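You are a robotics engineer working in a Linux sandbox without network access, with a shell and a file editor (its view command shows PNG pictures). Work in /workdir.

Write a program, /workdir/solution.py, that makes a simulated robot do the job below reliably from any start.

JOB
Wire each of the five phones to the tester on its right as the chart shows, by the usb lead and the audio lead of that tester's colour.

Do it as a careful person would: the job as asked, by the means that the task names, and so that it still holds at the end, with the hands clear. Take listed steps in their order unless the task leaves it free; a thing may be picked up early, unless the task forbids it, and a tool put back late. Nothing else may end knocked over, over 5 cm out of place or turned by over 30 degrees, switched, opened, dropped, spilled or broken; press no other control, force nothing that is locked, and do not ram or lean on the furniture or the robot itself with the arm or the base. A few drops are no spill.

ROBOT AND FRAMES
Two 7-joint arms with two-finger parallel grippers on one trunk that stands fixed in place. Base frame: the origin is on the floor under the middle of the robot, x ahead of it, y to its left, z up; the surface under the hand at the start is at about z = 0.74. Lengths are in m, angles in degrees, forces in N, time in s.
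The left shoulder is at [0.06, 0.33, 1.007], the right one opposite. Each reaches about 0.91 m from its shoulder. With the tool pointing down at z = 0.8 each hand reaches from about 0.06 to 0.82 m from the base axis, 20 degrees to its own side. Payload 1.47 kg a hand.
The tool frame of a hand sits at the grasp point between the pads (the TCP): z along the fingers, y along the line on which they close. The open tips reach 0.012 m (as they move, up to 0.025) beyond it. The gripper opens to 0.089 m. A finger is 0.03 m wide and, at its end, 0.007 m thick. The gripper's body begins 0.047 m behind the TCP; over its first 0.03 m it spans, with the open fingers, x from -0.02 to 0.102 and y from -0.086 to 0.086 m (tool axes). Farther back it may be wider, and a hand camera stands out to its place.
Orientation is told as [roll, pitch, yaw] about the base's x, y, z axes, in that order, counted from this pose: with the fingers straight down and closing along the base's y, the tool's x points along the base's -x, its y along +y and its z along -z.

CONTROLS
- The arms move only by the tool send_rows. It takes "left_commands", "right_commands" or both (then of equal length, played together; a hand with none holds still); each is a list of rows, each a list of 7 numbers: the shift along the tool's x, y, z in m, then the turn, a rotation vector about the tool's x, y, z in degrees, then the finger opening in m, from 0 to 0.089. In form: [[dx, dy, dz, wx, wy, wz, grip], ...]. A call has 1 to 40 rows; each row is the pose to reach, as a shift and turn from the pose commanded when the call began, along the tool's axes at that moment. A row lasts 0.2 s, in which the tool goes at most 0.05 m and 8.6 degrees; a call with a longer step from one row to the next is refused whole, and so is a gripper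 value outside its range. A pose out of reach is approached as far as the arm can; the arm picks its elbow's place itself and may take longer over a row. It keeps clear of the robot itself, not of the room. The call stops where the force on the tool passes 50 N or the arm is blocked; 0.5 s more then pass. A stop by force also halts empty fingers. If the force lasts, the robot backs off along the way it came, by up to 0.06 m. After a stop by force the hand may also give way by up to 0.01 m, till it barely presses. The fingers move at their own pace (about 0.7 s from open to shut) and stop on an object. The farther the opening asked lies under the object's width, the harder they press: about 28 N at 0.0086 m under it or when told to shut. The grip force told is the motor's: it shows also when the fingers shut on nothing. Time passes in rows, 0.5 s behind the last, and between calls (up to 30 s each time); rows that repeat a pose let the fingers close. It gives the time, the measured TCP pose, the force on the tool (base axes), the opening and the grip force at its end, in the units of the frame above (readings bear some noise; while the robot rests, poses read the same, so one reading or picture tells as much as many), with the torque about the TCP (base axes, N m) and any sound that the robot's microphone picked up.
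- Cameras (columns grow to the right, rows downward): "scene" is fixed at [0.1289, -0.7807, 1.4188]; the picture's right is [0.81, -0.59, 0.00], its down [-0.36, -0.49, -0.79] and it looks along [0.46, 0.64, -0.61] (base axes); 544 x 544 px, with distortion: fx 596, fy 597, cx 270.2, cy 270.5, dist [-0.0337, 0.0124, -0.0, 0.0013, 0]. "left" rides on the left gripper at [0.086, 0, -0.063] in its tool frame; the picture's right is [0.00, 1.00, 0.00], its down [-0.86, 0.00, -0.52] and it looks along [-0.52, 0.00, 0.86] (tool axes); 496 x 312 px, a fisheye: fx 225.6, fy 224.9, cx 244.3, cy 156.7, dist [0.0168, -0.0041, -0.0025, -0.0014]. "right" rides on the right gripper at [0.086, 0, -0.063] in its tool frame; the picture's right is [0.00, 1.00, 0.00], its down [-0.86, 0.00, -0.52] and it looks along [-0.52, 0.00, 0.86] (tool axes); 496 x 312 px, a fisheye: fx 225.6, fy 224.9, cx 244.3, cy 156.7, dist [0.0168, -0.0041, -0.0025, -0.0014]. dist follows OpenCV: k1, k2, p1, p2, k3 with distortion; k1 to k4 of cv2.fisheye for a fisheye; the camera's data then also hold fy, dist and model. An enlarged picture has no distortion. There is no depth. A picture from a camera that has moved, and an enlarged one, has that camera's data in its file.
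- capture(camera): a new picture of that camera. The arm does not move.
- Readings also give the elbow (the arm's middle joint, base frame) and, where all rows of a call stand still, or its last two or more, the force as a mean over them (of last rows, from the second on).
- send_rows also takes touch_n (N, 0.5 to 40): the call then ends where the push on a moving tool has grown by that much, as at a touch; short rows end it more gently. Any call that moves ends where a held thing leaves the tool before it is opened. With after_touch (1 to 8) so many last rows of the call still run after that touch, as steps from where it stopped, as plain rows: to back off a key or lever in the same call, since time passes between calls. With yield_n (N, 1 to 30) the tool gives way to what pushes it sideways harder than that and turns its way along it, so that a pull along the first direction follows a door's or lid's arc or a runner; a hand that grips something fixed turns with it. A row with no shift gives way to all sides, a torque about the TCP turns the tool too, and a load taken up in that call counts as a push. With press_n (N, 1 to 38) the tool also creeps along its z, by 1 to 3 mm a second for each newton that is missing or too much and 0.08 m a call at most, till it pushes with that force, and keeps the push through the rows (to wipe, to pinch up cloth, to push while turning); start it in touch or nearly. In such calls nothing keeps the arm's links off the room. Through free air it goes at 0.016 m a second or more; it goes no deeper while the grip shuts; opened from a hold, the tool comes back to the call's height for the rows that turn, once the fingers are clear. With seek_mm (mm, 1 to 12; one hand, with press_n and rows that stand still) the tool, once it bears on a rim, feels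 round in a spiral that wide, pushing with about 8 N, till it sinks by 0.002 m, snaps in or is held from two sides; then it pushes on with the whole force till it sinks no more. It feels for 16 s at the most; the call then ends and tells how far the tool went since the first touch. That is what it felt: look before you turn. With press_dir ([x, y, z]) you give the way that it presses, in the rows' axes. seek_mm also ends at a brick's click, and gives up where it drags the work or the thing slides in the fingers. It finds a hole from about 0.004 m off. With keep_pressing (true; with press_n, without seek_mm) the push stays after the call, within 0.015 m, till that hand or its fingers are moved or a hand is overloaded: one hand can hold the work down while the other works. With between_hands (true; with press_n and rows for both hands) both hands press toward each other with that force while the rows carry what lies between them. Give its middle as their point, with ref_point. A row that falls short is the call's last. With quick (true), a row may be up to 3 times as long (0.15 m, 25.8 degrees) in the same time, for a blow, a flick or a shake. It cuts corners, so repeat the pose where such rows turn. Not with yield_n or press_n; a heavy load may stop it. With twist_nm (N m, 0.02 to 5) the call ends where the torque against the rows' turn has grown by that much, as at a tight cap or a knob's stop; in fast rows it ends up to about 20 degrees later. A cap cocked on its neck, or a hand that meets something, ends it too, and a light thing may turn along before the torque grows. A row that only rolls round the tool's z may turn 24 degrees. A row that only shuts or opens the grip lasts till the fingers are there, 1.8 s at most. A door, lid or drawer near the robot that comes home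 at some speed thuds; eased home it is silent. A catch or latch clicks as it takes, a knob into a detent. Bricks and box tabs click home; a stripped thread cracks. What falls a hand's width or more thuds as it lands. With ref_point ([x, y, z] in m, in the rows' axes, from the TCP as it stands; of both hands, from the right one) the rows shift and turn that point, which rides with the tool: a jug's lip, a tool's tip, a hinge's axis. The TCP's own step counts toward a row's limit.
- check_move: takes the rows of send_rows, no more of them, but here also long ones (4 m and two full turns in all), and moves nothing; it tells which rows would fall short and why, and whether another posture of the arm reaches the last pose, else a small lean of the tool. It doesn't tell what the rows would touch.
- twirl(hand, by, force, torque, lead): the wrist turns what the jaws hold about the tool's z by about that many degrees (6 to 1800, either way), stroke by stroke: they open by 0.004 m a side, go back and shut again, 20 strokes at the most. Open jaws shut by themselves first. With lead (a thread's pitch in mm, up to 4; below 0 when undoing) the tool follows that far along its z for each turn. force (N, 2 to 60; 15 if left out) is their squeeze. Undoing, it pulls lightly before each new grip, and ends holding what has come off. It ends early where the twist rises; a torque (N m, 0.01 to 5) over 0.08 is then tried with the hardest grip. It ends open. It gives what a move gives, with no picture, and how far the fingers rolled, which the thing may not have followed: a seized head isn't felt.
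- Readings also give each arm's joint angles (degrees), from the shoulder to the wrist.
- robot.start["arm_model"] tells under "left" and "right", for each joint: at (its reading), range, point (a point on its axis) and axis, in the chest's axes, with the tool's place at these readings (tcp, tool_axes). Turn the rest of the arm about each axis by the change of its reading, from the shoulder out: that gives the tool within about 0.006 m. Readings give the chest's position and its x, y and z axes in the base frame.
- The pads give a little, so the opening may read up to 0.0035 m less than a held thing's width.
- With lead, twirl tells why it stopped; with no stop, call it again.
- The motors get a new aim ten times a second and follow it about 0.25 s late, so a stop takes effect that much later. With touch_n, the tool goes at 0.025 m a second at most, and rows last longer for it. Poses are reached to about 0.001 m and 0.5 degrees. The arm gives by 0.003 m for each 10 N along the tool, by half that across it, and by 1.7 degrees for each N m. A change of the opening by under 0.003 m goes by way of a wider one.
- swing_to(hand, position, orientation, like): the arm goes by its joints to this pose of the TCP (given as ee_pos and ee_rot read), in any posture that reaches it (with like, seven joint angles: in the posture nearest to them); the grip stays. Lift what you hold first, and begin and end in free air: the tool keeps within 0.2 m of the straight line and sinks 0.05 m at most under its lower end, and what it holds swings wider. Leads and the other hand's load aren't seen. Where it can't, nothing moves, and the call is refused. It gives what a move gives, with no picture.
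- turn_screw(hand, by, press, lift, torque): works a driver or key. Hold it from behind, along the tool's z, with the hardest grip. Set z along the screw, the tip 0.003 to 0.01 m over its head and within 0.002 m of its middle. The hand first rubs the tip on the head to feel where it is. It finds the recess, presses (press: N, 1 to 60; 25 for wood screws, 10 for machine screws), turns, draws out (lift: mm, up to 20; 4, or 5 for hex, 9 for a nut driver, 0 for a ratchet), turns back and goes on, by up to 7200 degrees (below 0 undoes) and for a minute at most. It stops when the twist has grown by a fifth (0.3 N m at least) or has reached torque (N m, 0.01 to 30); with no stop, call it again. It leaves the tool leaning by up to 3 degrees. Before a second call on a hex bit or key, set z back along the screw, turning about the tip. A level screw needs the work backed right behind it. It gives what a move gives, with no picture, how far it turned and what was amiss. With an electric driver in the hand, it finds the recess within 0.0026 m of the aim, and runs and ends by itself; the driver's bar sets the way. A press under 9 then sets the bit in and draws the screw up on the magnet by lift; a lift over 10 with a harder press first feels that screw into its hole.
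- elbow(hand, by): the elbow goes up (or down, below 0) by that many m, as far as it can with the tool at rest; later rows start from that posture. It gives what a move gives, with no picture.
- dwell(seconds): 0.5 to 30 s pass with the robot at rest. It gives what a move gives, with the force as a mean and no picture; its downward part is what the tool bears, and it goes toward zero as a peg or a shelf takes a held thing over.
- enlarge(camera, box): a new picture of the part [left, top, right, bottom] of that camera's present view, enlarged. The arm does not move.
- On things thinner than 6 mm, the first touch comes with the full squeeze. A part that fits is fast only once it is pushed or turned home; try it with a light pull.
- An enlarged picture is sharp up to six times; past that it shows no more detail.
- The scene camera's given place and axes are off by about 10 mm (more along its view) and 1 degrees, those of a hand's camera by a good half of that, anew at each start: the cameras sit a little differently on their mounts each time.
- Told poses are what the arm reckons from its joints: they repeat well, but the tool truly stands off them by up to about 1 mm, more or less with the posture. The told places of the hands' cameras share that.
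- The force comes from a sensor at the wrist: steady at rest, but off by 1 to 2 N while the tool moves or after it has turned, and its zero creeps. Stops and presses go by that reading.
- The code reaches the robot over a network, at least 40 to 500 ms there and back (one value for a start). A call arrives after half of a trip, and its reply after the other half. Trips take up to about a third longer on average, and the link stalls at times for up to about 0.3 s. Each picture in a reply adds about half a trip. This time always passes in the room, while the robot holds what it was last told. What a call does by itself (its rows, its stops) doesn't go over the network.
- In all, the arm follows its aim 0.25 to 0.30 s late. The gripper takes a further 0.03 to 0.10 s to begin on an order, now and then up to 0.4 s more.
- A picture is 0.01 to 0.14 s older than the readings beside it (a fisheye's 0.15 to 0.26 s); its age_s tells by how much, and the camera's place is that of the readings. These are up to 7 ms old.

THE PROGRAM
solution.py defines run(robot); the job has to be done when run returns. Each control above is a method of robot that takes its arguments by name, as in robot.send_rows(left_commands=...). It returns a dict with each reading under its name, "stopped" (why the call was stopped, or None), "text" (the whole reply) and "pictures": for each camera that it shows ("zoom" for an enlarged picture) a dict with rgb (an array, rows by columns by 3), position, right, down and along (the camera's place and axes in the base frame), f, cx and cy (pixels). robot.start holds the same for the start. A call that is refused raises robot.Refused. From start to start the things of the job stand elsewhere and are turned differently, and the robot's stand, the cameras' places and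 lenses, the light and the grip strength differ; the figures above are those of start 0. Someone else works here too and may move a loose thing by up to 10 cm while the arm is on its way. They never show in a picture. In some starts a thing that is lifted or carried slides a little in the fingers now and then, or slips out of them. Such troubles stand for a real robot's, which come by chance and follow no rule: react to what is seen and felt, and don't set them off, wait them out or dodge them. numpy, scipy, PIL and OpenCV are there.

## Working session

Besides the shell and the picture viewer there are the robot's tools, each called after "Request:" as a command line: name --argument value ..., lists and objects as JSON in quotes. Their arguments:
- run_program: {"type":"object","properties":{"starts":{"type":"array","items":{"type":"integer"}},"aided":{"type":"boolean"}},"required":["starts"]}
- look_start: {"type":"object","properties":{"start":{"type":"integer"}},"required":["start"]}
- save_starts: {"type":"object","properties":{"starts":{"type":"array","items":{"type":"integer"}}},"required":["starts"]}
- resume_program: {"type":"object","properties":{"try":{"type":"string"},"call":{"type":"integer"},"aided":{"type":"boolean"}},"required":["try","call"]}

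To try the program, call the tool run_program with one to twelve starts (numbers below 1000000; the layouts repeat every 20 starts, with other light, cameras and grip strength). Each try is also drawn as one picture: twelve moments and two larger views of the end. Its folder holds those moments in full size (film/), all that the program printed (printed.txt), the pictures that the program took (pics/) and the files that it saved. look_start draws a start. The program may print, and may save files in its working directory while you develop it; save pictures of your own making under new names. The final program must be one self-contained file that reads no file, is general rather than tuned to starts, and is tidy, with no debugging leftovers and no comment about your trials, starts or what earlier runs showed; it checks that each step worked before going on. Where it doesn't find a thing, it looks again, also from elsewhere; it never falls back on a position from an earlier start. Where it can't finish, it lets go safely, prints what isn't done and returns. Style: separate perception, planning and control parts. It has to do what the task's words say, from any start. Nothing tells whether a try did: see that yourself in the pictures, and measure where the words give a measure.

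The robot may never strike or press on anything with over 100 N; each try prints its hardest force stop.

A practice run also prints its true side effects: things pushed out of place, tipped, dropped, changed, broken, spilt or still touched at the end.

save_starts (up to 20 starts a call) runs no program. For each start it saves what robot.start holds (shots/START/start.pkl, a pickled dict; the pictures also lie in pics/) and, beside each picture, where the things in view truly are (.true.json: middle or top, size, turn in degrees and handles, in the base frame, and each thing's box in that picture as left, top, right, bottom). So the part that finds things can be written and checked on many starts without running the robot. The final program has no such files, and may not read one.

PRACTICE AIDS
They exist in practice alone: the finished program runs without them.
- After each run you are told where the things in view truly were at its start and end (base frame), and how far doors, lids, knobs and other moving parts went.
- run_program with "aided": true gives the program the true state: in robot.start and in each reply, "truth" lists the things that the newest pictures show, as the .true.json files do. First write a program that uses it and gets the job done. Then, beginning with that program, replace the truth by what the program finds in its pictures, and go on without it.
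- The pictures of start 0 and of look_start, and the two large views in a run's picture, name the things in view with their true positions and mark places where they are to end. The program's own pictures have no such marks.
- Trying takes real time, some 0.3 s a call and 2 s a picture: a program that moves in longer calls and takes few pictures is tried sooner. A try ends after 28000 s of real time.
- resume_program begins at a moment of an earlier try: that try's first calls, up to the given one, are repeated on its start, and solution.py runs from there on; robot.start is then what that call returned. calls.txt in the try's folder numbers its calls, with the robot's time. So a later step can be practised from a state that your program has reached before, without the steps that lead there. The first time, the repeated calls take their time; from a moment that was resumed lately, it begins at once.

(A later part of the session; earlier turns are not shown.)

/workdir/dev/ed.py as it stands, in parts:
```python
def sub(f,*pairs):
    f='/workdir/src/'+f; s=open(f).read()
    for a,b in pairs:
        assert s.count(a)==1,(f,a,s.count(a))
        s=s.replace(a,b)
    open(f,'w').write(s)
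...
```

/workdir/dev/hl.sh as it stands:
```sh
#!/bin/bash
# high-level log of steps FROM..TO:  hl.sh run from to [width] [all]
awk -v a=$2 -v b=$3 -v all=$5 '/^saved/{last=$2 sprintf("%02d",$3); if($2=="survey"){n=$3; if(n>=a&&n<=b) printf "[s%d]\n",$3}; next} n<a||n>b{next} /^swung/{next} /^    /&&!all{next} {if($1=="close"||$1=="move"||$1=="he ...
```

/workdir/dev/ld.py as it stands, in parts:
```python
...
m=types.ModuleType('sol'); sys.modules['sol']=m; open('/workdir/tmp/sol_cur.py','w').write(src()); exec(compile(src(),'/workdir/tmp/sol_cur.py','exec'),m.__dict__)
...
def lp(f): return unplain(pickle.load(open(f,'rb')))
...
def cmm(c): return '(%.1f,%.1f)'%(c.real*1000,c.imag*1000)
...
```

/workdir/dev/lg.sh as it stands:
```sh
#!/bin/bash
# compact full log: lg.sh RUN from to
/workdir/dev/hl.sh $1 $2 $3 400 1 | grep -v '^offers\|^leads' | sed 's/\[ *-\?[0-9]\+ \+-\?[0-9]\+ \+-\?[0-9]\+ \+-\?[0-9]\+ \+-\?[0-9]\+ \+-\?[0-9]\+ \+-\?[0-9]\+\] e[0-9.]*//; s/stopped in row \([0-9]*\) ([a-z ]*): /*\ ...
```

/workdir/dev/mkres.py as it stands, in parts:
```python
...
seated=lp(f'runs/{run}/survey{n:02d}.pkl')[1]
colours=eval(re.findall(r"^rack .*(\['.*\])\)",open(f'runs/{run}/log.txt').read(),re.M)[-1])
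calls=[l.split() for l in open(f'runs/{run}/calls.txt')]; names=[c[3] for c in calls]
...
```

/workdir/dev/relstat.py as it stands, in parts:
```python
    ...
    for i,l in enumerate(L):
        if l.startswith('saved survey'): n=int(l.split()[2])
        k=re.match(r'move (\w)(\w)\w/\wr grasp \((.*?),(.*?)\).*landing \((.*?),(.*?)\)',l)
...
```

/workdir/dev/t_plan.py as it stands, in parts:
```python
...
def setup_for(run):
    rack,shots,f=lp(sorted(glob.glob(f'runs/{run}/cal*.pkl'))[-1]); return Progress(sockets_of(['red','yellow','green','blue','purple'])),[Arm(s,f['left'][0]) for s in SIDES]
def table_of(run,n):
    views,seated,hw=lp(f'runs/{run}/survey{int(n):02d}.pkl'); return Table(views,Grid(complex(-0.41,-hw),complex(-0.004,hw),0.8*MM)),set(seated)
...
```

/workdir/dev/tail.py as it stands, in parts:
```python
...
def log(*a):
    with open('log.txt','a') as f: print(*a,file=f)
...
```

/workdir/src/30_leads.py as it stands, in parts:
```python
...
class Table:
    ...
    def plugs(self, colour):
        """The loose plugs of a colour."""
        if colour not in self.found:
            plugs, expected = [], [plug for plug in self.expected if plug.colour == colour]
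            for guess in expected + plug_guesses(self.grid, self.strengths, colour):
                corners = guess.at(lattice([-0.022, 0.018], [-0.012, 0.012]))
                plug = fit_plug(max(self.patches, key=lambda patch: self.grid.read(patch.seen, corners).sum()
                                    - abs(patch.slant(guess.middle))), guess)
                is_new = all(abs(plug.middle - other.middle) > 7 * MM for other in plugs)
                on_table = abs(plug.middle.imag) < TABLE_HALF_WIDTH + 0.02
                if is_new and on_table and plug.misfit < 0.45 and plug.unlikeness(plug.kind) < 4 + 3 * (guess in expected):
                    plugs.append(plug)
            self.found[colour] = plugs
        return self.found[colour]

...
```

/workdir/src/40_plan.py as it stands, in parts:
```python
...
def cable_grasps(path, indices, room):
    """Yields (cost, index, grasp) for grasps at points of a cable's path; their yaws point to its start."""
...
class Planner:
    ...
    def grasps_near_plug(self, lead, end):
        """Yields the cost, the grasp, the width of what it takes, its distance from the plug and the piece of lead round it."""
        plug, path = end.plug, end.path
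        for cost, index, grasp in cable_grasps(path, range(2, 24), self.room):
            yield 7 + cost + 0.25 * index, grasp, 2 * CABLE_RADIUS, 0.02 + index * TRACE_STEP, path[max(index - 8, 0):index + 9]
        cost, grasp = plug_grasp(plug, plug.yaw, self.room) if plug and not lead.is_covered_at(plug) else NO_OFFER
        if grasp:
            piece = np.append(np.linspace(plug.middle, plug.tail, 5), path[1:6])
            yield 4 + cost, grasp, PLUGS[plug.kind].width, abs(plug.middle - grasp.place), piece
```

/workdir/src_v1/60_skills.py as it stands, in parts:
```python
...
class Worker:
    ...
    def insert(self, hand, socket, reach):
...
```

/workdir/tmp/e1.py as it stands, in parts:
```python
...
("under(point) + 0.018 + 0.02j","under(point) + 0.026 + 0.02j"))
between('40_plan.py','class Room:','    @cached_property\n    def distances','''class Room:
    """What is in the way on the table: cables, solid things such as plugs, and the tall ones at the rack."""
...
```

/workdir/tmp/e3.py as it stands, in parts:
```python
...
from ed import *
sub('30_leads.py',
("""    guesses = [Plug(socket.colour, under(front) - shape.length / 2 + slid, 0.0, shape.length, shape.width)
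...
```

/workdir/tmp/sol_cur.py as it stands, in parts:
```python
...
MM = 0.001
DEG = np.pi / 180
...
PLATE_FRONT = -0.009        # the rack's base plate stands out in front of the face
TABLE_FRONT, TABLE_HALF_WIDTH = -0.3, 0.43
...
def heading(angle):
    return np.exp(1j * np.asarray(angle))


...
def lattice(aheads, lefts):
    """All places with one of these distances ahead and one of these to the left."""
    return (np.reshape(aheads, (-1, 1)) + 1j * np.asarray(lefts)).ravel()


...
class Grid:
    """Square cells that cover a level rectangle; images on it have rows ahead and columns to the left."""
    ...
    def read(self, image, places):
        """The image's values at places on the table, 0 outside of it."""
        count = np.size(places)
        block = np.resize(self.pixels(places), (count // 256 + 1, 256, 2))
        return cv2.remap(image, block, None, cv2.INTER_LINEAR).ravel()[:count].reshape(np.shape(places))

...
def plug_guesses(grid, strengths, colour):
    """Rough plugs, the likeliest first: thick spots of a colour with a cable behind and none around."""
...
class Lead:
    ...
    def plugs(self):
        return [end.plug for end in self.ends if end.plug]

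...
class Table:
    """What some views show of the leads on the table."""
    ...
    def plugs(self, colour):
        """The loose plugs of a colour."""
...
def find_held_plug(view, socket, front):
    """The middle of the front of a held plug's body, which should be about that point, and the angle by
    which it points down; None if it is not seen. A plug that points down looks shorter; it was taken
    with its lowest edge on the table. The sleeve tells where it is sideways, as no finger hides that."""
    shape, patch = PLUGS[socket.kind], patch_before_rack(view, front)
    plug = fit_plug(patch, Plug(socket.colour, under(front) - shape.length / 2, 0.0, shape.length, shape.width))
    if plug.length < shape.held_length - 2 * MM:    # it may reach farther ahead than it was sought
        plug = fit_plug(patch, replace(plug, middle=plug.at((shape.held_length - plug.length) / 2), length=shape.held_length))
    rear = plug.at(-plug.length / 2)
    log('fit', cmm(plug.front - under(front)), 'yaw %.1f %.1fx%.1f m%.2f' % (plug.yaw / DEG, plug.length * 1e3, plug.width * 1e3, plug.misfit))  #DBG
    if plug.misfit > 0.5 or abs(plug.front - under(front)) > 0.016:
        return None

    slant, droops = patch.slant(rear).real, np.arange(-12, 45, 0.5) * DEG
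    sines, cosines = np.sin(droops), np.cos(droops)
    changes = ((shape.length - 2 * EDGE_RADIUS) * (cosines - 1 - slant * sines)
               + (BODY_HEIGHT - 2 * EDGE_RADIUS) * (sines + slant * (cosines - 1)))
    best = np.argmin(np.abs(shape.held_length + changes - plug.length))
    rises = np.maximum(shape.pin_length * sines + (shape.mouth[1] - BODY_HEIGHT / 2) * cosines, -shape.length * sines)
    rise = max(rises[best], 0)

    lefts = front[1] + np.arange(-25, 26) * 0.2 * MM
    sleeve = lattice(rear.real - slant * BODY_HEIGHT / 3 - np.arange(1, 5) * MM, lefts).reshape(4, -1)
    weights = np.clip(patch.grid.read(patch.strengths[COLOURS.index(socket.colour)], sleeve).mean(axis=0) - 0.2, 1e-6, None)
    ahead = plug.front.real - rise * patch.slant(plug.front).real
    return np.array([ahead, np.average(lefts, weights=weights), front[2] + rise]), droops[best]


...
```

```bash
cd /workdir && cat dev/sh.py | head -40; cat dev/sv.py; ls -lt tmp | head -8
```

```text
# usage: sh.py run name1 name2 ... [--cols n] [--size s]
import sys; sys.path.insert(0,'dev')
from ld import *
a=sys.argv[1:]; cols=4; size=380
if '--cols' in a: i=a.index('--cols'); cols=int(a[i+1]); del a[i:i+2]
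if '--size' in a: i=a.index('--size'); size=int(a[i+1]); del a[i:i+2]
run=a[0]; ims=[]
for n in a[1:]:
    if 'start' in n: run=n; continue
    d=lp(f'runs/{run}/{n}.pkl'); v=d[0]
    for x in (v if isinstance(v,list) else [v]):
        im=x.rgb; s=size/max(im.shape[:2]); im=cv2.resize(im,None,fx=s,fy=s,interpolation=cv2.INTER_AREA)
        im=np.pad(im,((0,size+2-im.shape[0]),(0,size+2-im.shape[1]),(0,0)))
        cv2.putText(im,run[9:]+':'+n,(4,14),0,0.45,(255,0,255),1); ims.append(im)
while len(ims)%cols: ims.append(ims[0]*0)
cv2.imwrite('tmp/a.png',np.vstack([np.hstack(ims[i:i+cols]) for i in range(0,len(ims),cols)])[:,:,::-1])
# usage: sv.py run n1 n2 a-b ...  : top-down true-colour mosaics of surveys; run may be '017:42'; '@v,hw' zooms on a part
import sys; sys.path.insert(0,'dev')
from ld import *
def mosaic(views,v0=0,hw=0.45,cell=0.0014,u0=-0.36,u1=0.0):
    g=Grid(complex(u0,v0-hw),complex(u1,v0+hw-1e-6),cell); out=np.zeros((*g.shape,3),np.uint8); near=np.full(g.shape,9.)
    for v in views:
        P=above(g.places,0.002); im=np.moveaxis(v.sample(P,[cv2.GaussianBlur(v.rgb,(0,0),0.5)[...,i].copy() for i in range(3)]),0,-1)
        d=np.abs(g.places.imag-v.position[1])+1e-3*np.abs(g.places.imag-under(v.position+0.35*v.axes[:,2]).imag); b=v.shows(P)&(d<near); out[b]=im[b]; near[b]=d[b]
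    return out[::-1,::-1].copy()
if __name__=='__main__':
    ims=[]; run=None; v0,hw=0,0.45
    for a in sys.argv[1:]:
        if 'start' in a: run=a; continue
        if ':' in a: run=a.replace(':','_start'); continue
        if a[0]=='@': v0,hw=map(float,a[1:].split(',')); continue
        r=list(map(int,a.split('-')))
        for n in range(r[0],r[-1]+1):
            d=lp(f'runs/{run}/survey{n:02d}.pkl'); im=mosaic(d[0],v0,hw); cv2.putText(im,run[9:]+':s%d'%n,(4,im.shape[0]-6),0,0.5,(255,0,255),1); ims.append(np.pad(im,((0,3),(0,3),(0,0))))
    w=max(i.shape[1] for i in ims); ims=[np.pad(i,((0,0),(0,w-i.shape[1]),(0,0))) for i in ims]; c=min(1950//w,len(ims))
    while len(ims)%c: ims.append(ims[0]*0)
    cv2.imwrite('tmp/a.png',np.vstack([np.hstack(ims[i:i+c]) for i in range(0,len(ims),c)])[:,:,::-1])
total 18800
-rw-r--r-- 1 agent agent  101666 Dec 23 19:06 mem.log
-rw-r--r-- 1 agent agent  102334 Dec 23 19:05 sol_cur.py
-rw-r--r-- 1 agent agent  812559 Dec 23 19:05 a.png
-rw-r--r-- 1 agent agent    7752 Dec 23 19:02 e.py
-rw-r--r-- 1 agent agent 8994357 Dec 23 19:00 cross.pkl
drwxr-xr-x 2 agent agent   24576 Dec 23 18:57 cache
-rw-r--r-- 1 agent agent     682 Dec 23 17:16 e3.py
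```

```bash
cd /workdir && python3 dev/sh.py 028_start107 close36 held19 close37 seat04 --cols 4 --size 460 && cp tmp/a.png tmp/b.png && python3 dev/sv.py 028:107 @0.15,0.17 35-38 && python3 -c "
import cv2,numpy as np
a=cv2.imread('tmp/a.png');b=cv2.imread('tmp/b.png');a=cv2.resize(a,(b.shape[1],int(a.shape[0]*b.shape[1]/a.shape[1])));cv2.imwrite('tmp/a.png',np.vstack([b,a]))"; ps aux | grep -v grep | grep -i "mem\|sol_cur" | head
```

```text
USER       PID %CPU %MEM    VSZ   RSS TTY      STAT START   TIME COMMAND
```

View /workdir/tmp/a.png

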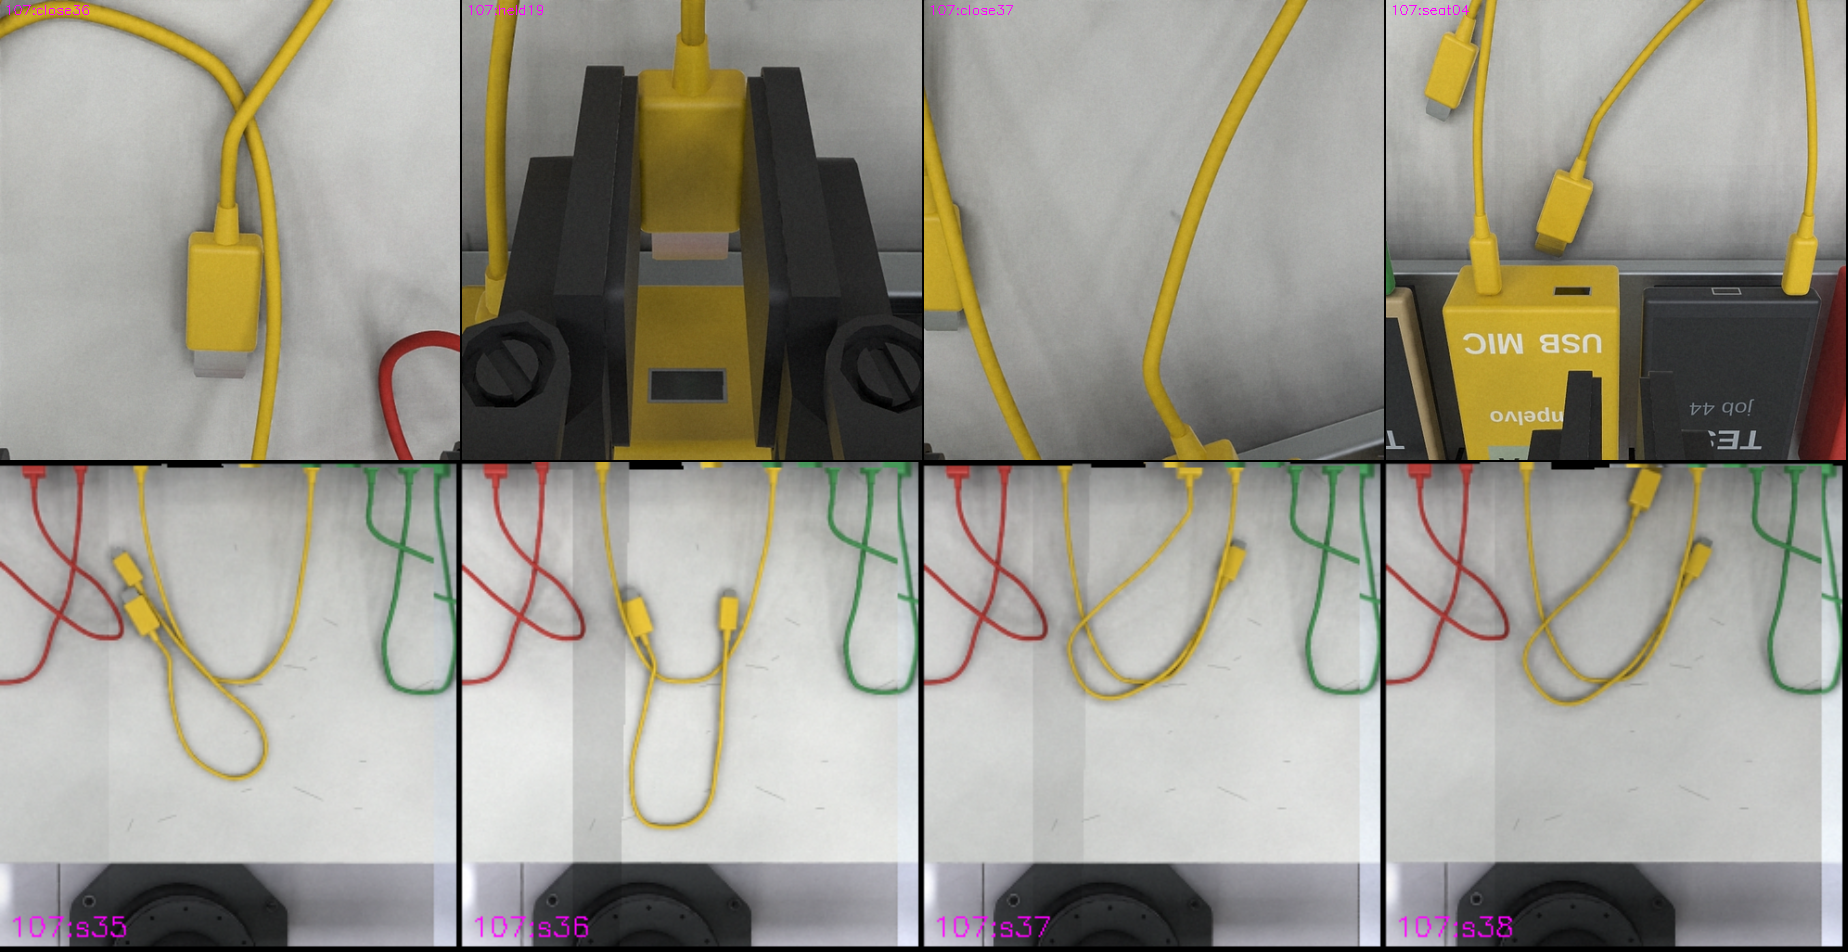

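```bash
cd /workdir && cat > tmp/e.py <<'E'
import sys; sys.path.insert(0,'dev')
from t_plan import *
m.log=lambda *a:None
p,arms=setup_for('028_start107'); t,seated=table_of('028_start107',37)
print([(cmm(g.middle),round(g.yaw/DEG)) for g in m.plug_guesses(t.grid,t.strengths,'yellow')])
print([(cmm(q.middle),round(q.yaw/DEG),'%.1fx%.1f m%.2f'%(q.length*1e3,q.width*1e3,q.misfit)) for q in t.plugs('yellow')])
E
python3 tmp/e.py; dev/lg.sh 028_start115 9 15 | cut -c1-200; python3 dev/sv.py 028:115 @-0.28,0.17 9-15; cp tmp/a.png tmp/b.png; python3 dev/sh.py 028_start115 close09 close10 close11 close12 close13 close14 --cols 6 --size 290; python3 -c "
import cv2,numpy as np
a=cv2.imread('tmp/a.png');b=cv2.imread('tmp/b.png');a=cv2.resize(a,(b.shape[1],int(a.shape[0]*b.shape[1]/a.shape[1])));cv2.imwrite('tmp/a.png',np.vstack([b,a]))"
```

```text
[('(-75.6,91.2)', 336), ('(-154.0,132.8)', 144), ('(-213.2,502.4)', 84), ('(-10.0,124.8)', 12), ('(-93.2,99.2)', 168)]
[('(-75.8,91.6)', -20, '24.0x13.9 m0.25'), ('(-150.1,130.2)', 139, '26.9x6.7 m0.28'), ('(-0.6,124.1)', 6, '23.0x12.9 m0.41')]
[s9]
    r 330.6 10 [-104.1 -361.5 75.0 0.0 0.0 -9.3] err [-1.0 -0.8 0.9 -0.3 0.1 0.1] F [-1.2 -0.4  1.4] w 59.6    
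close09 close pat/r was (-96.9,-362.7) -9 [('(-96.2,-362.3)', -12, '21.4x9.4 m0.14')]
grasp open 18.5 None [-12.   0.] 
    r 333.2 8 [-103.3 -360.8 8.0 0.0 0.0 -11.8] err [0.5 0.7 -0.9 0.1 -0.1 -0.2] F [-1.4 -0.6  1.6] w 18.8    
    r 335.2 7 [-103.3 -360.8 -4.0 0.0 0.0 -11.8] err [0.5 0.3 2.9 0.1 -0.1 -0.2] F [-0.3 -0.1  0.4] w 18.8  *7 touch
    r 336.5 2 [-102.8 -360.5 -1.1 0.1 -0.1 -12.1] err [0.0 0.0 0.0 0.0 0.0 0.0] F [-0.4  0.   0.1] w 9.6    
    r 337.6 2 [-102.8 -360.5 7.0 0.1 -0.1 -12.1] err [-0.3 -0.1 0.1 0.0 0.0 0.0] F [ 0.   0.1 -0.3] w 9.6    
    r 342.2 12 [-63.7 -374.4 30.9 0.0 -0.1 0.0] err [-0.6 0.1 0.3 -0.1 0.0 0.1] F [-0.6 -0.1  0.6] w 9.6    
fit (0.6,-0.2) yaw -0.4 20.1x10.1 m0.22
held05 held reach [17.5 0.0 4.9] plug [-0.6 0.1 1.0] droop 10.0 mouth [0.0 -0.2 -0.2]
    r 346.2 21 [-8.6 -374.7 27.1 0.0 -10.1 0.0] err [-19.5 -0.1 0.4 0.3 0.4 0.1] F [0.  0.7 1.3] w 9.6  *15 touch
push False [-12.5 -0.1 0.4 0.3 0.4 0.1]
    r 352.9 1 [-28.2 -374.8 27.5 0.3 -9.7 0.1] err [12.5 0.2 0.7 0.2 1.1 0.1] F [0.4 1.  0.2] w 9.6  *1 it sank and bears again, or is held from two sides; the commanded 
seek True [-0.0 0.1 1.1 0.5 1.5 0.2]
    r 354.1 1 [-15.7 -374.6 28.2 0.5 -8.6 0.2] err [-0.0 -0.1 0.0 0.0 0.0 0.0] F [ 0.4  1.  -0.2] w 9.6    
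    r 355.8 4 [-15.7 -374.6 75.0 0.5 -8.6 0.2] err [-0.4 -0.1 -0.2 0.0 0.0 0.0] F [ 0.6  1.  -0.5] w 14.4    
[s10]
    r 369.6 23 [-121.0 -265.5 75.0 0.0 0.0 -156.1] err [0.7 -0.4 -0.2 0.3 0.2 0.1] F [ 3.4  1.1 -1.9] w 60.0    
close10 move pap/rc grasp (-121.0,-265.5) -156 open 10.4 None shift (0.0,0.5) landing (-120.0,-268.0)
    r 372.2 8 [-121.0 -265.0 8.0 0.0 0.0 -156.1] err [-0.4 0.8 -0.7 -0.3 -0.2 0.1] F [ 3.5  0.9 -2.4] w 10.4    
    r 374.3 12 [-121.0 -265.0 -14.0 0.0 0.0 -156.1] err [-0.2 0.2 12.8 -0.2 -0.2 0.1] F [0.  0.2 0.4] w 10.4  *8 touch
    r 375.6 2 [-121.2 -264.9 -1.2 -0.2 -0.2 -156.0] err [0.1 -0.0 0.0 0.0 0.0 0.0] F [0.2 0.2 0.2] w 4.8    
SETBACK pap/rc the fingers did not get just that lead
    r 377.5 6 [-121.2 -264.9 75.0 -0.2 -0.2 -156.0] err [-0.4 0.1 -0.3 0.0 0.0 0.0] F [-0.1  0.2 -0.7] w 10.0    
[s11]
    r 393.5 23 [-117.1 -263.3 75.0 0.0 0.0 -155.5] err [1.1 0.8 -0.1 -0.1 0.4 -0.0] F [-0.4  0.3  0. ] w 59.6    
close11 move pap/rc grasp (-117.1,-263.3) -156 open 10.6 None shift (0.0,0.5) landing (-110.0,-268.0)
    r 396.1 8 [-117.1 -262.8 8.0 0.0 0.0 -155.5] err [-0.7 -0.1 -0.2 0.1 -0.2 -0.0] F [0.2 0.2 0.1] w 10.0    
    r 398.3 12 [-117.1 -262.8 -14.0 0.0 0.0 -155.5] err [-0.6 -0.8 13.0 0.1 -0.2 -0.0] F [-0.7 -0.4  0.8] w 10.0  *8 touch
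    r 399.6 2 [-117.7 -263.7 -1.0 0.1 -0.2 -155.6] err [0.0 0.0 -0.1 0.0 0.0 0.0] F [-0.4 -0.1  0.5] w 5.2    
SETBACK pap/rc the fingers did not get just that lead
    r 401.7 6 [-117.7 -263.7 75.0 0.1 -0.2 -155.6] err [0.3 0.2 0.1 0.1 0.0 0.0] F [-0.8 -0.1 -0.2] w 10.0    
[s12]
    r 417.4 23 [-160.0 -291.2 75.0 0.0 0.0 -151.5] err [-0.9 -0.1 -0.3 0.2 -0.2 0.1] F [-0.1  0.1  0. ] w 59.6    
close12 move pap/rc grasp (-160.0,-291.2) -152 open 18.3 None shift (-0.5,0.0) landing (-105.0,-268.0)
    r 420.0 8 [-160.5 -291.2 8.0 0.0 0.0 -151.5] err [-0.2 0.1 0.2 -0.4 -0.2 0.1] F [-0.3  0.1  0.2] w 18.4    
    r 422.2 12 [-160.5 -291.2 -14.0 0.0 0.0 -151.5] err [0.8 -0.2 13.1 -0.3 -0.2 0.1] F [-0.1 -0.7  0.7] w 18.4  *8 touch
    r 428.1 2 [-159.7 -291.4 -0.9 -0.3 -0.2 -151.4] err [-0.7 -0.2 -0.0 0.0 0.1 0.0] F [ 1.4 -0.7  0.3] w 4.4    
SETBACK pap/rc the fingers did not get just that lead
    r 430.0 6 [-159.7 -291.4 75.0 -0.3 -0.2 -151.4] err [-1.4 0.2 -0.2 0.0 0.1 0.0] F [ 0.3 -0.6  0.6] w 8.8    
[s13]
    r 447.4 20 [-141.0 -278.3 75.0 0.0 0.0 -132.2] err [-0.5 0.5 -0.1 0.0 0.0 -0.1] F [-0.3 -0.3  0.4] w 59.6    
close13 move pap/rc grasp (-141.0,-278.3) -132 open 18.2 None shift (0.0,0.0) landing (-105.0,-268.0)
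    r 450.0 8 [-141.0 -278.3 8.0 0.0 0.0 -132.2] err [-0.2 -0.0 0.0 0.0 0.0 -0.0] F [-0.1 -0.3  0.3] w 18.4    
    r 451.9 12 [-141.0 -278.3 -14.0 0.0 0.0 -132.2] err [0.4 0.4 15.8 0.1 0.0 -0.0] F [0.  0.6 1.3] w 18.4  *6 touch
    r 453.5 2 [-140.6 -277.9 1.8 0.1 0.0 -132.2] err [-0.1 0.0 -0.1 0.0 0.0 0.0] F [-0.1  0.4  0.1] w 0.0    
SETBACK pap/rc the fingers did not get just that lead
    r 455.8 6 [-140.6 -277.9 75.0 0.1 0.0 -132.2] err [-0.4 -0.4 -0.7 0.0 0.0 0.0] F [-0.3 -0.1 -0.1] w 4.0    
[s14]
    r 471.3 19 [-178.4 -311.9 75.0 0.0 0.0 -126.6] err [-0.2 0.9 0.6 0.1 -0.2 -0.2] F [-0.4  0.5  0.1] w 59.6    
close14 move pap/rc grasp (-178.4,-311.9) -127 open 12.1 None shift (0.0,0.5) landing (-75.0,-312.0)
    r 473.8 8 [-178.4 -311.4 8.0 0.0 0.0 -126.6] err [0.3 0.3 -0.2 -0.3 0.1 -0.1] F [ 0.   0.  -0.1] w 12.0    
    r 475.7 12 [-178.4 -311.4 -14.0 0.0 0.0 -126.6] err [0.5 -0.1 15.8 -0.2 0.1 -0.1] F [-0.5  0.3  1.3] w 12.0  *6 touch
    r 477.2 2 [-177.9 -311.4 1.8 -0.2 0.1 -126.7] err [0.1 -0.0 0.0 0.0 0.0 0.0] F [0.2 0.2 0.4] w 2.0    
    r 478.1 1 [-177.9 -311.4 7.0 -0.2 0.1 -126.7] err [-0.6 -0.4 -0.3 0.0 0.0 0.0] F [-0.4 -0.3  0.1] w 2.0    
    r 479.7 14 [-183.0 -312.0 12.0 0.0 0.0 -200.0] err [0.4 -11.7 -1.1 0.4 0.6 73.2] F [2.4 0.  0.2] w 2.0  *3 touch
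SETBACK pap/rc the lead is caught or has slipped
    r 480.8 2 [-182.6 -323.7 2.0 0.4 0.6 -126.8] err [0.3 0.7 0.1 0.0 0.1 0.0] F [2.9 0.5 0.8] w 2.0    
    r 482.8 6 [-182.6 -323.7 75.0 0.4 0.6 -126.8] err [-0.8 0.4 -0.3 -0.2 -0.3 0.0] F [-0.5  0.1 -0.7] w 6.4    
[s15]
    r 497.9 22 [-134.3 -272.7 75.0 0.0 0.0 -148.7] err [0.7 0.3 -0.2 -0.1 0.0 0.3] F [-0.5  0.1  0. ] w 59.6    
close15 move pap/rc grasp (-134.3,-272.7) -149 open 10.9 None shift (0.0,0.0) landing (-105.0,-268.0)
    r 500.4 8 [-134.3 -272.7 8.0 0.0 0.0 -148.7] err [0.2 0.0 0.0 -0.1 0.0 -0.2] F [-0.2  0.6 -0.5] w 11.2    
    r 502.5 12 [-134.3 -272.7 -14.0 0.0 0.0 -148.7] err [-0.1 -0.1 12.8 0.0 0.0 -0.2] F [ 0.1 -0.2  0.9] w 11.2  *7 touch
    r 503.8 2 [-134.4 -272.8 -1.2 0.0 0.0 -148.9] err [0.0 0.0 0.0 0.0 0.0 0.0] F [ 0.2 -0.2  0.5] w 2.8    
    r 504.9 2 [-134.4 -272.8 7.0 0.0 0.0 -148.9] err [0.0 0.0 0.0 0.0 0.0 0.0] F [-0.2 -0.3 -0.4] w 2.8    
    r 508.4 11 [-153.0 -268.0 12.0 0.0 0.0 -200.0] err [-0.0 -0.1 -0.5 -0.1 -0.1 0.1] F [0.1 0.  0. ] w 2.8    
    r 509.5 2 [-153.0 -268.0 2.0 0.0 0.0 -200.0] err [0.2 -0.2 0.1 -0.1 -0.1 0.1] F [0.3 0.2 0.1] w 2.8    
    r 511.6 6 [-153.0 -268.0 75.0 0.0 0.0 -200.0] err [-0.0 -0.0 0.1 -0.1 -0.1 0.1] F [0.3 0.  0.4] w 7.2    
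    r 515.3 15 [-145.8 -252.4 189.3 0.0 8.4 -88.5] err [-0.3 0.3 -0.1 0.0 0.1 0.1] F [-1.  -0.7  0.6] w 88.4    
```

View /workdir/tmp/a.png

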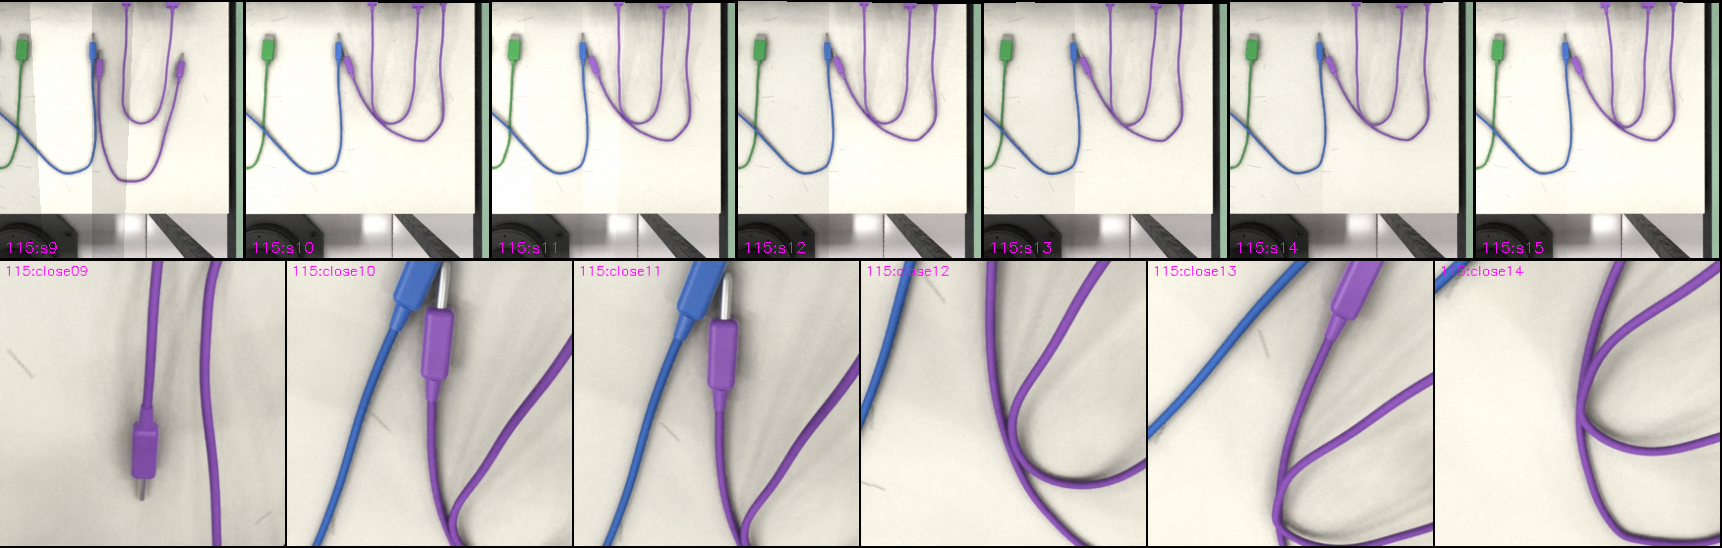

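```bash
cd /workdir && cat > dev/t_bulk.py <<'E'
import sys,re; sys.path.insert(0,'dev')
from t_plan import *
m.log=lambda *a:None
def moves(run):
    L=open(f'runs/{run}/log.txt').read().split('saved survey ')[1:]
    for s in L:
        n=int(s.split()[0]); g=re.search(r'move (\S+) grasp \((\S+),(\S+)\) (\S+) open',s)
        if not g or g[1].endswith('b'): continue
        rest=s[g.end():]; k=rest.find('the force on the tool changed'); w=re.search(r' w (\S+) ',rest[k:]) if k>0 else None
        sb=re.search(r'SETBACK \S+ (.*)',rest)
        yield run,n,g[1],complex(float(g[2]),float(g[3]))*1e-3,float(g[4])*DEG,w and float(w[1]),sb and sb[1]
def one(a):
    run,n,name,place,yaw,w,sb=a
    views,seated,hw=lp(f'runs/{run}/survey{n:02d}.pkl')
    t=Table(views,Grid(place-0.04-0.04j,place+0.04+0.04j,0.8*MM))
    bulk=t.strengths.sum(axis=0)
    lefts=np.arange(-10,10.1,0.5)*MM; ah=np.arange(-15,15.1,2.5)*MM
    W=t.grid.read(bulk,place+lattice(ah,lefts)*heading(yaw)).reshape(len(ah),-1).sum(axis=1)*0.5
    return (*a,W.mean(),W.max())
if __name__=='__main__':
    from multiprocessing import Pool
    jobs=[x for r in sorted(glob.glob('runs/028_*')+glob.glob('runs/019_*')) for x in moves(r[5:])]
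    R=Pool(2).map(one,jobs); import pickle; pickle.dump(R,open('tmp/bulk.pkl','wb'))
    ok=[r for r in R if not r[6]]
    print(len(R),len(ok),np.percentile([r[7] for r in ok],[5,25,50,75,90,95,99]).round(1))
    for r in R:
        if r[6] or r[7]>5.2: print(r[0][9:],r[1],r[2],cmm(r[3]),r[5],(r[6] or '')[:24],'%.1f %.1f'%r[7:])
E
time python3 dev/t_bulk.py
```

```text
369 313 [3.1 3.4 3.6 4.  4.3 4.9 5.7]
82 26 pup/rc (-125.1,-272.4) 5.3 the fingers did not get  4.0 5.8
83 18 yup/lc (-123.4,237.8) 5.2 the fingers did not get  4.2 7.2
83 21 yup/lc (-67.9,117.2) None the lead is no longer wh 4.0 4.1
83 43 bup/lc (-113.5,-65.2) 0.0 the fingers did not get  4.0 7.8
87 10 gup/rr (-306.4,-129.2) 2.4  5.5 6.5
87 24 gap/lr (-216.6,200.8) 3.5  6.3 6.9
87 28 yup/lr (-237.2,297.1) 2.4  5.5 10.4
87 34 rup/lr (-249.1,12.2) 2.4  5.7 8.2
88 14 gup/rr (-222.3,-156.5) 0.0 the fingers did not get  4.2 7.2
88 26 gap/lr (-290.5,99.5) 1.9  6.6 11.8
89 6 pap/rr (-215.5,-167.4) 0.0 the fingers did not get  4.0 6.3
89 27 rup/lr (-255.7,189.1) 0.0 the fingers did not get  5.2 12.6
89 28 rup/lr (-262.0,194.8) 1.9  5.9 11.6
91 1 yup/lr (-287.1,452.4) 0.0 the fingers did not get  5.5 6.0
91 9 gup/rr (-305.7,-99.9) 2.3  5.7 9.0
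91 20 gap/lr (-218.5,181.5) 0.0 the fingers did not get  3.5 5.4
91 34 rap/lr (-212.1,272.2) 2.3 the lead has slipped 3.7 4.5
91 42 yut/lc (-60.0,98.1) 1.2 the lead is caught or ha 3.8 3.8
91 50 rap/lr (-168.3,309.8) 2.3 the lead is caught or ha 3.8 5.4
91 52 rap/lr (-170.1,119.2) None the lead is no longer wh 3.7 5.7
97 27 yap/rr (-261.5,-184.5) 2.3 the lead has slipped 3.7 3.8
99 16 bap/rr (-178.5,-199.1) 2.4 the lead is caught or ha 3.7 4.0
101 24 bap/rr (-207.9,-309.7) 0.0 the fingers did not get  3.6 5.3
101 26 pap/rr (-299.1,-224.6) 0.0 the fingers did not get  4.3 6.0
102 1 yup/lr (-235.6,419.4) 2.5  5.2 8.9
104 4 pap/rr (-246.9,-195.9) 4.5 the fingers did not get  5.5 16.3
104 23 yup/lr (-286.4,427.1) 2.5  5.4 7.2
104 27 rap/lr (-125.2,288.7) 2.0 the lead is caught or ha 3.5 3.6
104 29 rap/lP (-67.8,289.5) 1.3 the lead is caught or ha 3.5 3.6
104 32 rap/lc (-9.2,265.5) None the fingers did not get  4.9 5.5
104 38 rap/lr (-134.5,288.4) 2.0 the lead is caught or ha 4.1 4.3
106 12 pup/rc (-60.0,-295.1) None the lead is no longer wh 4.4 8.4
106 35 bap/rr (19.3,39.2) None the lead is no longer wh 0.0 0.0
106 39 bat/lc (-57.9,-54.9) 4.8 the fingers did not get  4.0 6.7
106 40 bat/rP (-109.1,-186.3) 1.5 the lead is caught or ha 3.3 3.4
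106 42 bat/lc (-58.1,-76.6) 9.2 the fingers did not get  6.5 11.6
106 43 bat/lc (-44.4,-49.1) 2.0 the lead is caught or ha 3.7 4.0
106 44 bat/lc (-64.3,13.9) None the lead is no longer wh 5.7 7.8
106 46 gut/lc (-125.7,-78.2) 2.4 the lead is caught or ha 4.8 6.7
106 51 bup/rc (-70.8,-199.7) 11.2 the fingers did not get  3.3 3.4
106 54 bup/rc (-89.0,-214.2) 1.5 the lead is caught or ha 3.5 3.6
106 56 bup/rc (-105.2,-227.7) 2.0 the lead is caught or ha 3.4 3.5
106 60 bup/rc (-74.4,-214.1) 2.4 the lead is caught or ha 3.4 3.5
106 61 bup/rc (-93.6,-224.6) 2.0 the lead is caught or ha 3.4 3.5
106 69 bup/lc (-72.5,-93.7) 1.1 the lead is caught or ha 3.7 3.8
107 8 gup/rr (-306.4,-128.8) 2.4  5.7 7.1
107 19 gap/lr (-217.2,200.2) 2.7 the lead is caught or ha 6.9 7.9
107 31 rup/lr (-321.1,131.1) None the lead is no longer wh 4.5 5.3
107 37 yup/lc (-53.1,133.9) 1.5 the lead is caught or ha 3.8 3.9
110 18 gap/lr (-238.6,151.1) 0.0 the fingers did not get  3.6 5.6
111 1 yup/lr (-287.2,453.2) 0.0 the fingers did not get  5.6 6.2
111 2 bap/rr (-232.4,-354.0) 0.0 the fingers did not get  3.8 6.5
111 3 yut/lP (-257.7,397.1) 2.0 the lead is caught or ha 3.5 3.7
111 13 yut/rc (-247.3,346.9) 4.9 the fingers did not get  3.8 5.5
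111 35 gap/lc (-259.5,171.5) 4.3 the fingers did not get  3.0 3.2
112 29 yat/lc (-254.7,19.8) 4.8 the fingers did not get  4.2 5.7
114 12 yap/rr (-208.0,13.3) 0.0 the fingers did not get  3.9 5.7
115 10 pap/rc (-121.0,-265.5) 4.8 the fingers did not get  3.7 5.2
115 11 pap/rc (-117.1,-263.3) 5.2 the fingers did not get  3.9 6.0
115 12 pap/rc (-160.0,-291.2) 4.4 the fingers did not get  6.2 7.3
115 13 pap/rc (-141.0,-278.3) 0.0 the fingers did not get  5.2 8.1
115 14 pap/rc (-178.4,-311.9) 2.0 the lead is caught or ha 4.6 7.8
118 10 yap/lc (-126.6,235.9) 4.4 the fingers did not get  3.5 3.9
118 22 gat/lc (-48.3,-9.4) None the lead is no longer wh 3.9 4.1
118 28 pup/rr (-309.3,-246.6) 0.7 the fingers did not get  3.9 4.7
118 29 bap/rr (-200.7,-226.8) 2.0  5.3 10.9
118 32 pup/rr (-307.3,-228.1) None the lead is no longer wh 5.1 9.7
real	0m47.803s
user	1m11.772s
sys	0m18.196s
```

```bash
cd /workdir && python3 - <<'E'
import sys; sys.path.insert(0,'dev')
from ed import *
sub('40_plan.py',("cable_grasps(path, range(2, 24), self.room)","cable_grasps(path, range(5, 24), self.room)"),
 ("yield 7 + cost + 0.25 * index, grasp","yield 6.5 + cost + 0.25 * index, grasp"))
sub('30_leads.py',("on_table = abs(plug.middle.imag) < TABLE_HALF_WIDTH + 0.02","on_table = plug.middle.real < PLATE_FRONT and abs(plug.middle.imag) < TABLE_HALF_WIDTH + 0.02"))
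E
dev/mk.sh; python3 dev/t_plan.py 028:107 37 028:115 10 12; python3 dev/an.py '028_*' | cut -c1-900
```

```text
107:37 2+0s  yup/l:-20.0
115:10 2+3s (-95.0,-272.0) pap/rc:-5.1 rup/lr:4.4 rut/l:9.2 bap/rr(4)<bap/rr:19.3 bap/lb(8)<bap/rr:23.4 gap/lb(7)<bup/rr:24.7 gat/r(7)<bup/rr:24.8 bup/rr(9)<bap/rr:25.0 bap/r(10)<bap/rr:25.8 but/rb(7)<bap/rr:28.0 but/r(7)<bap/rr:28.4 yap/lb(7)<yat/rP
115:12 1+3s (-95.0,-268.0) pap/rc:-5.9 rup/lr:4.4 rut/l:8.9 bap/rr(4)<bap/rr:19.8 bap/lb(8)<bap/rr:23.4 gap/lb(7)<bup/rr:24.2 gat/r(7)<bup/rr:24.2 bup/rr(9)<bap/rr:24.7 bap/r(10)<bap/rr:25.8 but/rb(7)<bap/rr:28.0 but/r(7)<bap/rr:28.5 yap/lb(7)<yap/lP
== 028_start100: [s1 16 yut/lP] rap/lr [s3 9 rap/lr] rat/l rap/l rup/lr rup/l rut/l~-3 [s9 17 gap/lP] [s10 9 yap/lr] yat/l [s12 -18 yap/l p17 DROOP6] [s13 12 bup/lr] gup/rr gup/r gut/r gat/r gap/l [s19 12 pap/rr] [s20 12 bap/rr] bap/r bat/r put/r pup/rb pup/r pap/rr pat/r~2 [s28 -18 pap/r p-17 DROOP6 PUSH-F[-3.3]] bup/lr bup/rr but/r bup/r [s33 14 yut/lc] yut/l yup/l
== 028_start101: [s1 8 yup/lr] rat/l rap/l [s4 8 rup/lr] [s5 22 rup/lr] gap/lr rut/l rup/l [s9 16 gap/lr] yap/lr yat/l yap/l yup/lr yut/l~1 [s15 -20 yup/l p-17 !MISS] yup/l [s17 8 bup/lr] gup/rr gup/r gut/r gap/lr gat/r gap/l~2 [s24 20 bap/rr !MISS] [s25 23 bup/rr] [s26 22 pap/rr !MISS] [s27 16 pap/rr] [s28 13 but/r] bup/lc bup/lb bup/r [s32 14 bap/rr] pup/r put/r pap/rr pat/r~1 pap/r bat/r~-1 bap/r~-22
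== 028_start102: [s1 9 yup/lr] rap/lr rat/l rap/l rup/lr rut/l rup/l [s8 12 yup/l] yut/l [s10 11 gap/lr] yap/lr yap/l yat/l~-2 [s14 9 gup/rr] bup/rr but/r bup/r gut/r gup/r~-12 gap/lr [s21 10 bap/rr] pup/rr pup/r put/r pap/rr pap/r~2 pat/rc pat/r~2 [s29 8 bap/rr] bap/r bat/r~-22 [s32 13 gat/r p3] [s33 -9 gap/r p22 !MISS] [s34 -15 gap/l !MISS] [s35 -10 gap/l p3 DROOP7 PUSH-F[-4.0]]
== 028_start104: [s1 10 bap/rr] put/r pup/r [s4 18 pap/rr !MISS] [s5 18 bap/rr] pap/rr pap/r [s8 -17 pat/r p-16 !MISS] pat/r [s10 14 gup/rr] [s11 11 bup/rr] [s12 11 but/r] bup/r bat/r bap/r [s16 10 yap/rr] gup/rr gup/r gut/r gap/lr gat/r~2 gap/l [s23 12 yup/lr] rup/lr [s25 15 rut/l] rup/l~0 [s27 5 rap/lr !CAUGHT] [s28 16 yup/lr] [s29 9 rap/lP !CAUGHT] yup/l yut/l~-16 [s32 19 rap/lc !HIGH] [s33 35 yap/rr] [s34 38 yap/l p-3] yat/lc yat/r~18 [s37 NONE] [s38 10 rap/lr !CAUGHT] [s39 NONE] [s40 NONE] [s41 NONE GAPS red small 1.0 wide 4.3 audio None audio None PUSH-F[-1.0] GAPS red wide 1.2 audio None audio None GAPS red audio None audio None]
== 028_start106: [s1 8 bap/rr] put/r pup/rb pup/r pap/rr pap/r~-1 [s7 -17 pat/r p-15 !MISS] [s8 -16 pat/r DROOP-12 PUSH-F[-17.3] SEEK-F[-17.0] !NOTIN POP GAPS purple small None wide 0.7 audio 0.4 GAPS purple small None GAPS purple small None] pup/rb pat/r~-4 pup/rb [s12 -3 pup/rc !GONE] pup/rc pup/rc pup/r [s16 9 yup/lr] rat/l rap/l [s19 8 rup/lr] yut/l yup/l rut/l~1 rup/l [s24 11 gap/lr] yap/lr yat/l~0 yap/l~-13 [s28 15 gup/rr] bup/rr [s30 16 bup/r !MISS] [s31 9 bup/rr] [s32 16 bup/r !MISS] but/r bup/r [s35 8 bap/rr !GONE] gut/r gup/r [s38 10 bap/lb !CAUGHT] [s39 13 bat/lc !MISS] [s40 14 bat/rP !CAUGHT] [s41 13 bap/r p20] [s42 3 bat/lc !MISS] [s43 -4 bat/lc !CAUGHT] [s44 4 bat/lc !GONE] [s45 7 bat/lc POP GAPS green small 0.4 wide None GAPS green wide None GAPS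 green wide None GAPS blue small 0.4 wide 1.5 audio 0.9 PUSH-F[0.9]] [s46 9 gut/lc !CAUGHT POP] gut/r~-16 [s48 -18 bat/r p0 !CAUG
== 028_start107: [s1 18 bap/rr] pup/rr pup/r put/r pap/rr pat/r pap/r gup/rr bup/rr bup/r but/r~16 bap/rr bap/r bat/r~-22 [s15 8 yap/rr] gup/rr gup/r gut/r [s19 15 gap/lr !CAUGHT] [s20 18 gap/lr] [s21 10 gat/r PUSH-F[-0.2] GAPS green audio 5.1] gap/r yap/rr [s24 9 yap/l] [s25 -18 yat/r p8 PUSH-F[-1.7]] [s26 17 rap/lr] [s27 12 yut/lc] rap/lr rat/l~0 rap/l [s31 7 rup/lr !GONE] [s32 12 rup/lr] rut/l rup/l [s35 9 yup/lr] yut/l~-4 [s37 -4 yup/lc !CAUGHT POP] [s38 -20 yup/l p-1 GAPS yellow small -0.4 wide None audio -0.4 audio -0.4 GAPS yellow wide None GAPS yellow wide None] yut/lc [s40 -18 yut/l p19 !NOTIN] [s41 -16 yut/r DROOP-6]
== 028_start110: [s1 8 bap/rP] pup/r put/r pap/rr pap/r pat/r [s7 16 bup/rr] gup/rr bup/r but/r bap/r bat/r [s13 12 yap/rr] [s14 8 gut/r PUSH-F[-32.8] SEEK-F[-6.7] !NOTIN] [s15 8 gup/rr] [s16 0 gup/r DROOP6] gut/r [s18 5 gap/lr !MISS] [s19 8 gap/lr] gat/r gap/l [s22 12 yup/lr] [s23 8 rap/lr] rat/l rap/l rup/lr rup/l~-1 rut/l yup/l yut/l~11 [s31 8 yat/rr] yap/l~-3 [s33 -18 yat/l p-2 !MISS] yat/r
== 028_start111: [s1 10 yup/lr !MISS] [s2 14 bap/rr !MISS] [s3 17 yut/lP !CAUGHT] rat/l rap/l rup/lr rup/l rut/l~2 [s9 10 gat/lP] yap/lr yap/l yat/l [s13 11 yut/rc !MISS] [s14 12 yup/rc] [s15 8 yup/lr] yup/l~7 yut/l [s18 13 gup/rr] bup/lr gup/r gut/r [s22 12 pap/rr] [s23 10 bap/rr] bat/r bap/r put/r pup/rb pup/r pap/rr pap/r~0 pat/r bup/lr but/r~-2 bup/r~-3 [s35 14 gap/lc !MISS] [s36 16 gap/lc] [s37 8 gap/lr] gat/r [s39 -20 gap/l p-3 DROOP10]
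== 028_start112: [s1 16 bap/rr] pup/rr pup/r put/r pap/rr pap/r pat/r~3 [s8 9 gup/rr] bap/r bat/r bup/rr but/r bup/r [s14 14 yap/lP] gup/rr gup/l gut/r~-1 gat/r gap/l [s20 20 yup/lr] rap/lr [s22 13 rat/l] rap/l rup/lr rut/l rup/l~2 yup/l [s28 -19 yut/l p-0 DROOP6] [s29 14 yat/lc !MISS] [s30 15 yap/lc] yap/l yat/lb yat/l
== 028_start114: [s1 8 bap/rr] pup/r put/r [s4 15 yut/lP] rap/lr rap/l rat/l rup/lr rup/l rut/l [s11 11 gap/rr] [s12 3 yap/rr !MISS] yat/rb [s14 3 yap/l PUSH-F[-0.2]] yat/r yut/r yup/l bup/rr gup/rr gut/r gup/r gap/rr gap/r~-1 [s24 -18 gat/r p1 DROOP6 PUSH-F[-11.1] SEEK-F[-4.3] GAPS green audio 8.2 PUSH-F[-6.3] PUSH-F[-12.6] SEEK-T[-1.3]] [s25 12 bap/rr] pap/rr pat/r~0 pap/rb pap/r bat/r bap/rb bap/r~-8 bup/rr but/r~0 bup/r~-3
== 028_start115: bap/rr pup/r put/r [s4 8 pap/rr] [s5 8 yup/lP] rat/l rap/l rup/lr [s9 9 pat/r DROOP10 PUSH-F[-12.5] SEEK-T[-0.0]] [s10 -9 pap/rc !MISS] [s11 -1 pap/rc !MISS] [s12 1 pap/rc !MISS] [s13 2 pap/rc !MISS] [s14 4 pap/rc !CAUGHT] pap/rc pap/r [s17 10 rut/l p16] rup/lb rup/l [s20 10 gup/rr] bat/r~-0 bap/lb bap/r bup/rr but/r bup/r [s27 17 yap/lP] gap/lr yap/l [s30 -20 yat/r PUSH-F[-11.2] SEEK-T[0.5]] yut/l yup/l [s33 14 gup/rr] gap/l [s35 -18 gat/r p20 !MISS] [s36 -14 gat/r !MISS] [s37 -11 gat/l p-18 DROOP5] [s38 8 gup/rr] gup/r~-4 [s40 -17 gut/r p-1 GAPS yellow small 1.3 wide 1.1 audio 1.3 audio 1.1 PUSH-F[-0.4] PUSH-F[-0.8] GAPS purple small 2.1 wide 0.1 audio 0.3 audio 0.0 PUSH-F[0.2] GAPS purple small 1.3]
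== 028_start118: [s1 15 yup/lr] rat/l rap/l rup/lr rut/l rup/l~0 [s7 10 gap/lr] yap/lr [s9 8 yat/l] [s10 -9 yap/lc !MISS] yap/lc yap/l yup/lr yup/l~-5 yut/l~6 bup/lr gup/rr gup/r gut/r gap/lr [s21 1 gap/l p-3 DROOP6] [s22 -5 gat/lc !GONE] gat/r~-21 [s24 12 pap/rr] bup/rr but/r bup/r [s28 14 pup/rr !MISS] [s29 17 bap/rr] [s30 11 bap/r] bat/r [s32 4 pup/rr !GONE] put/rb put/r pup/rb pup/r pap/rr [s38 11 pap/rr] pap/r pat/r
```

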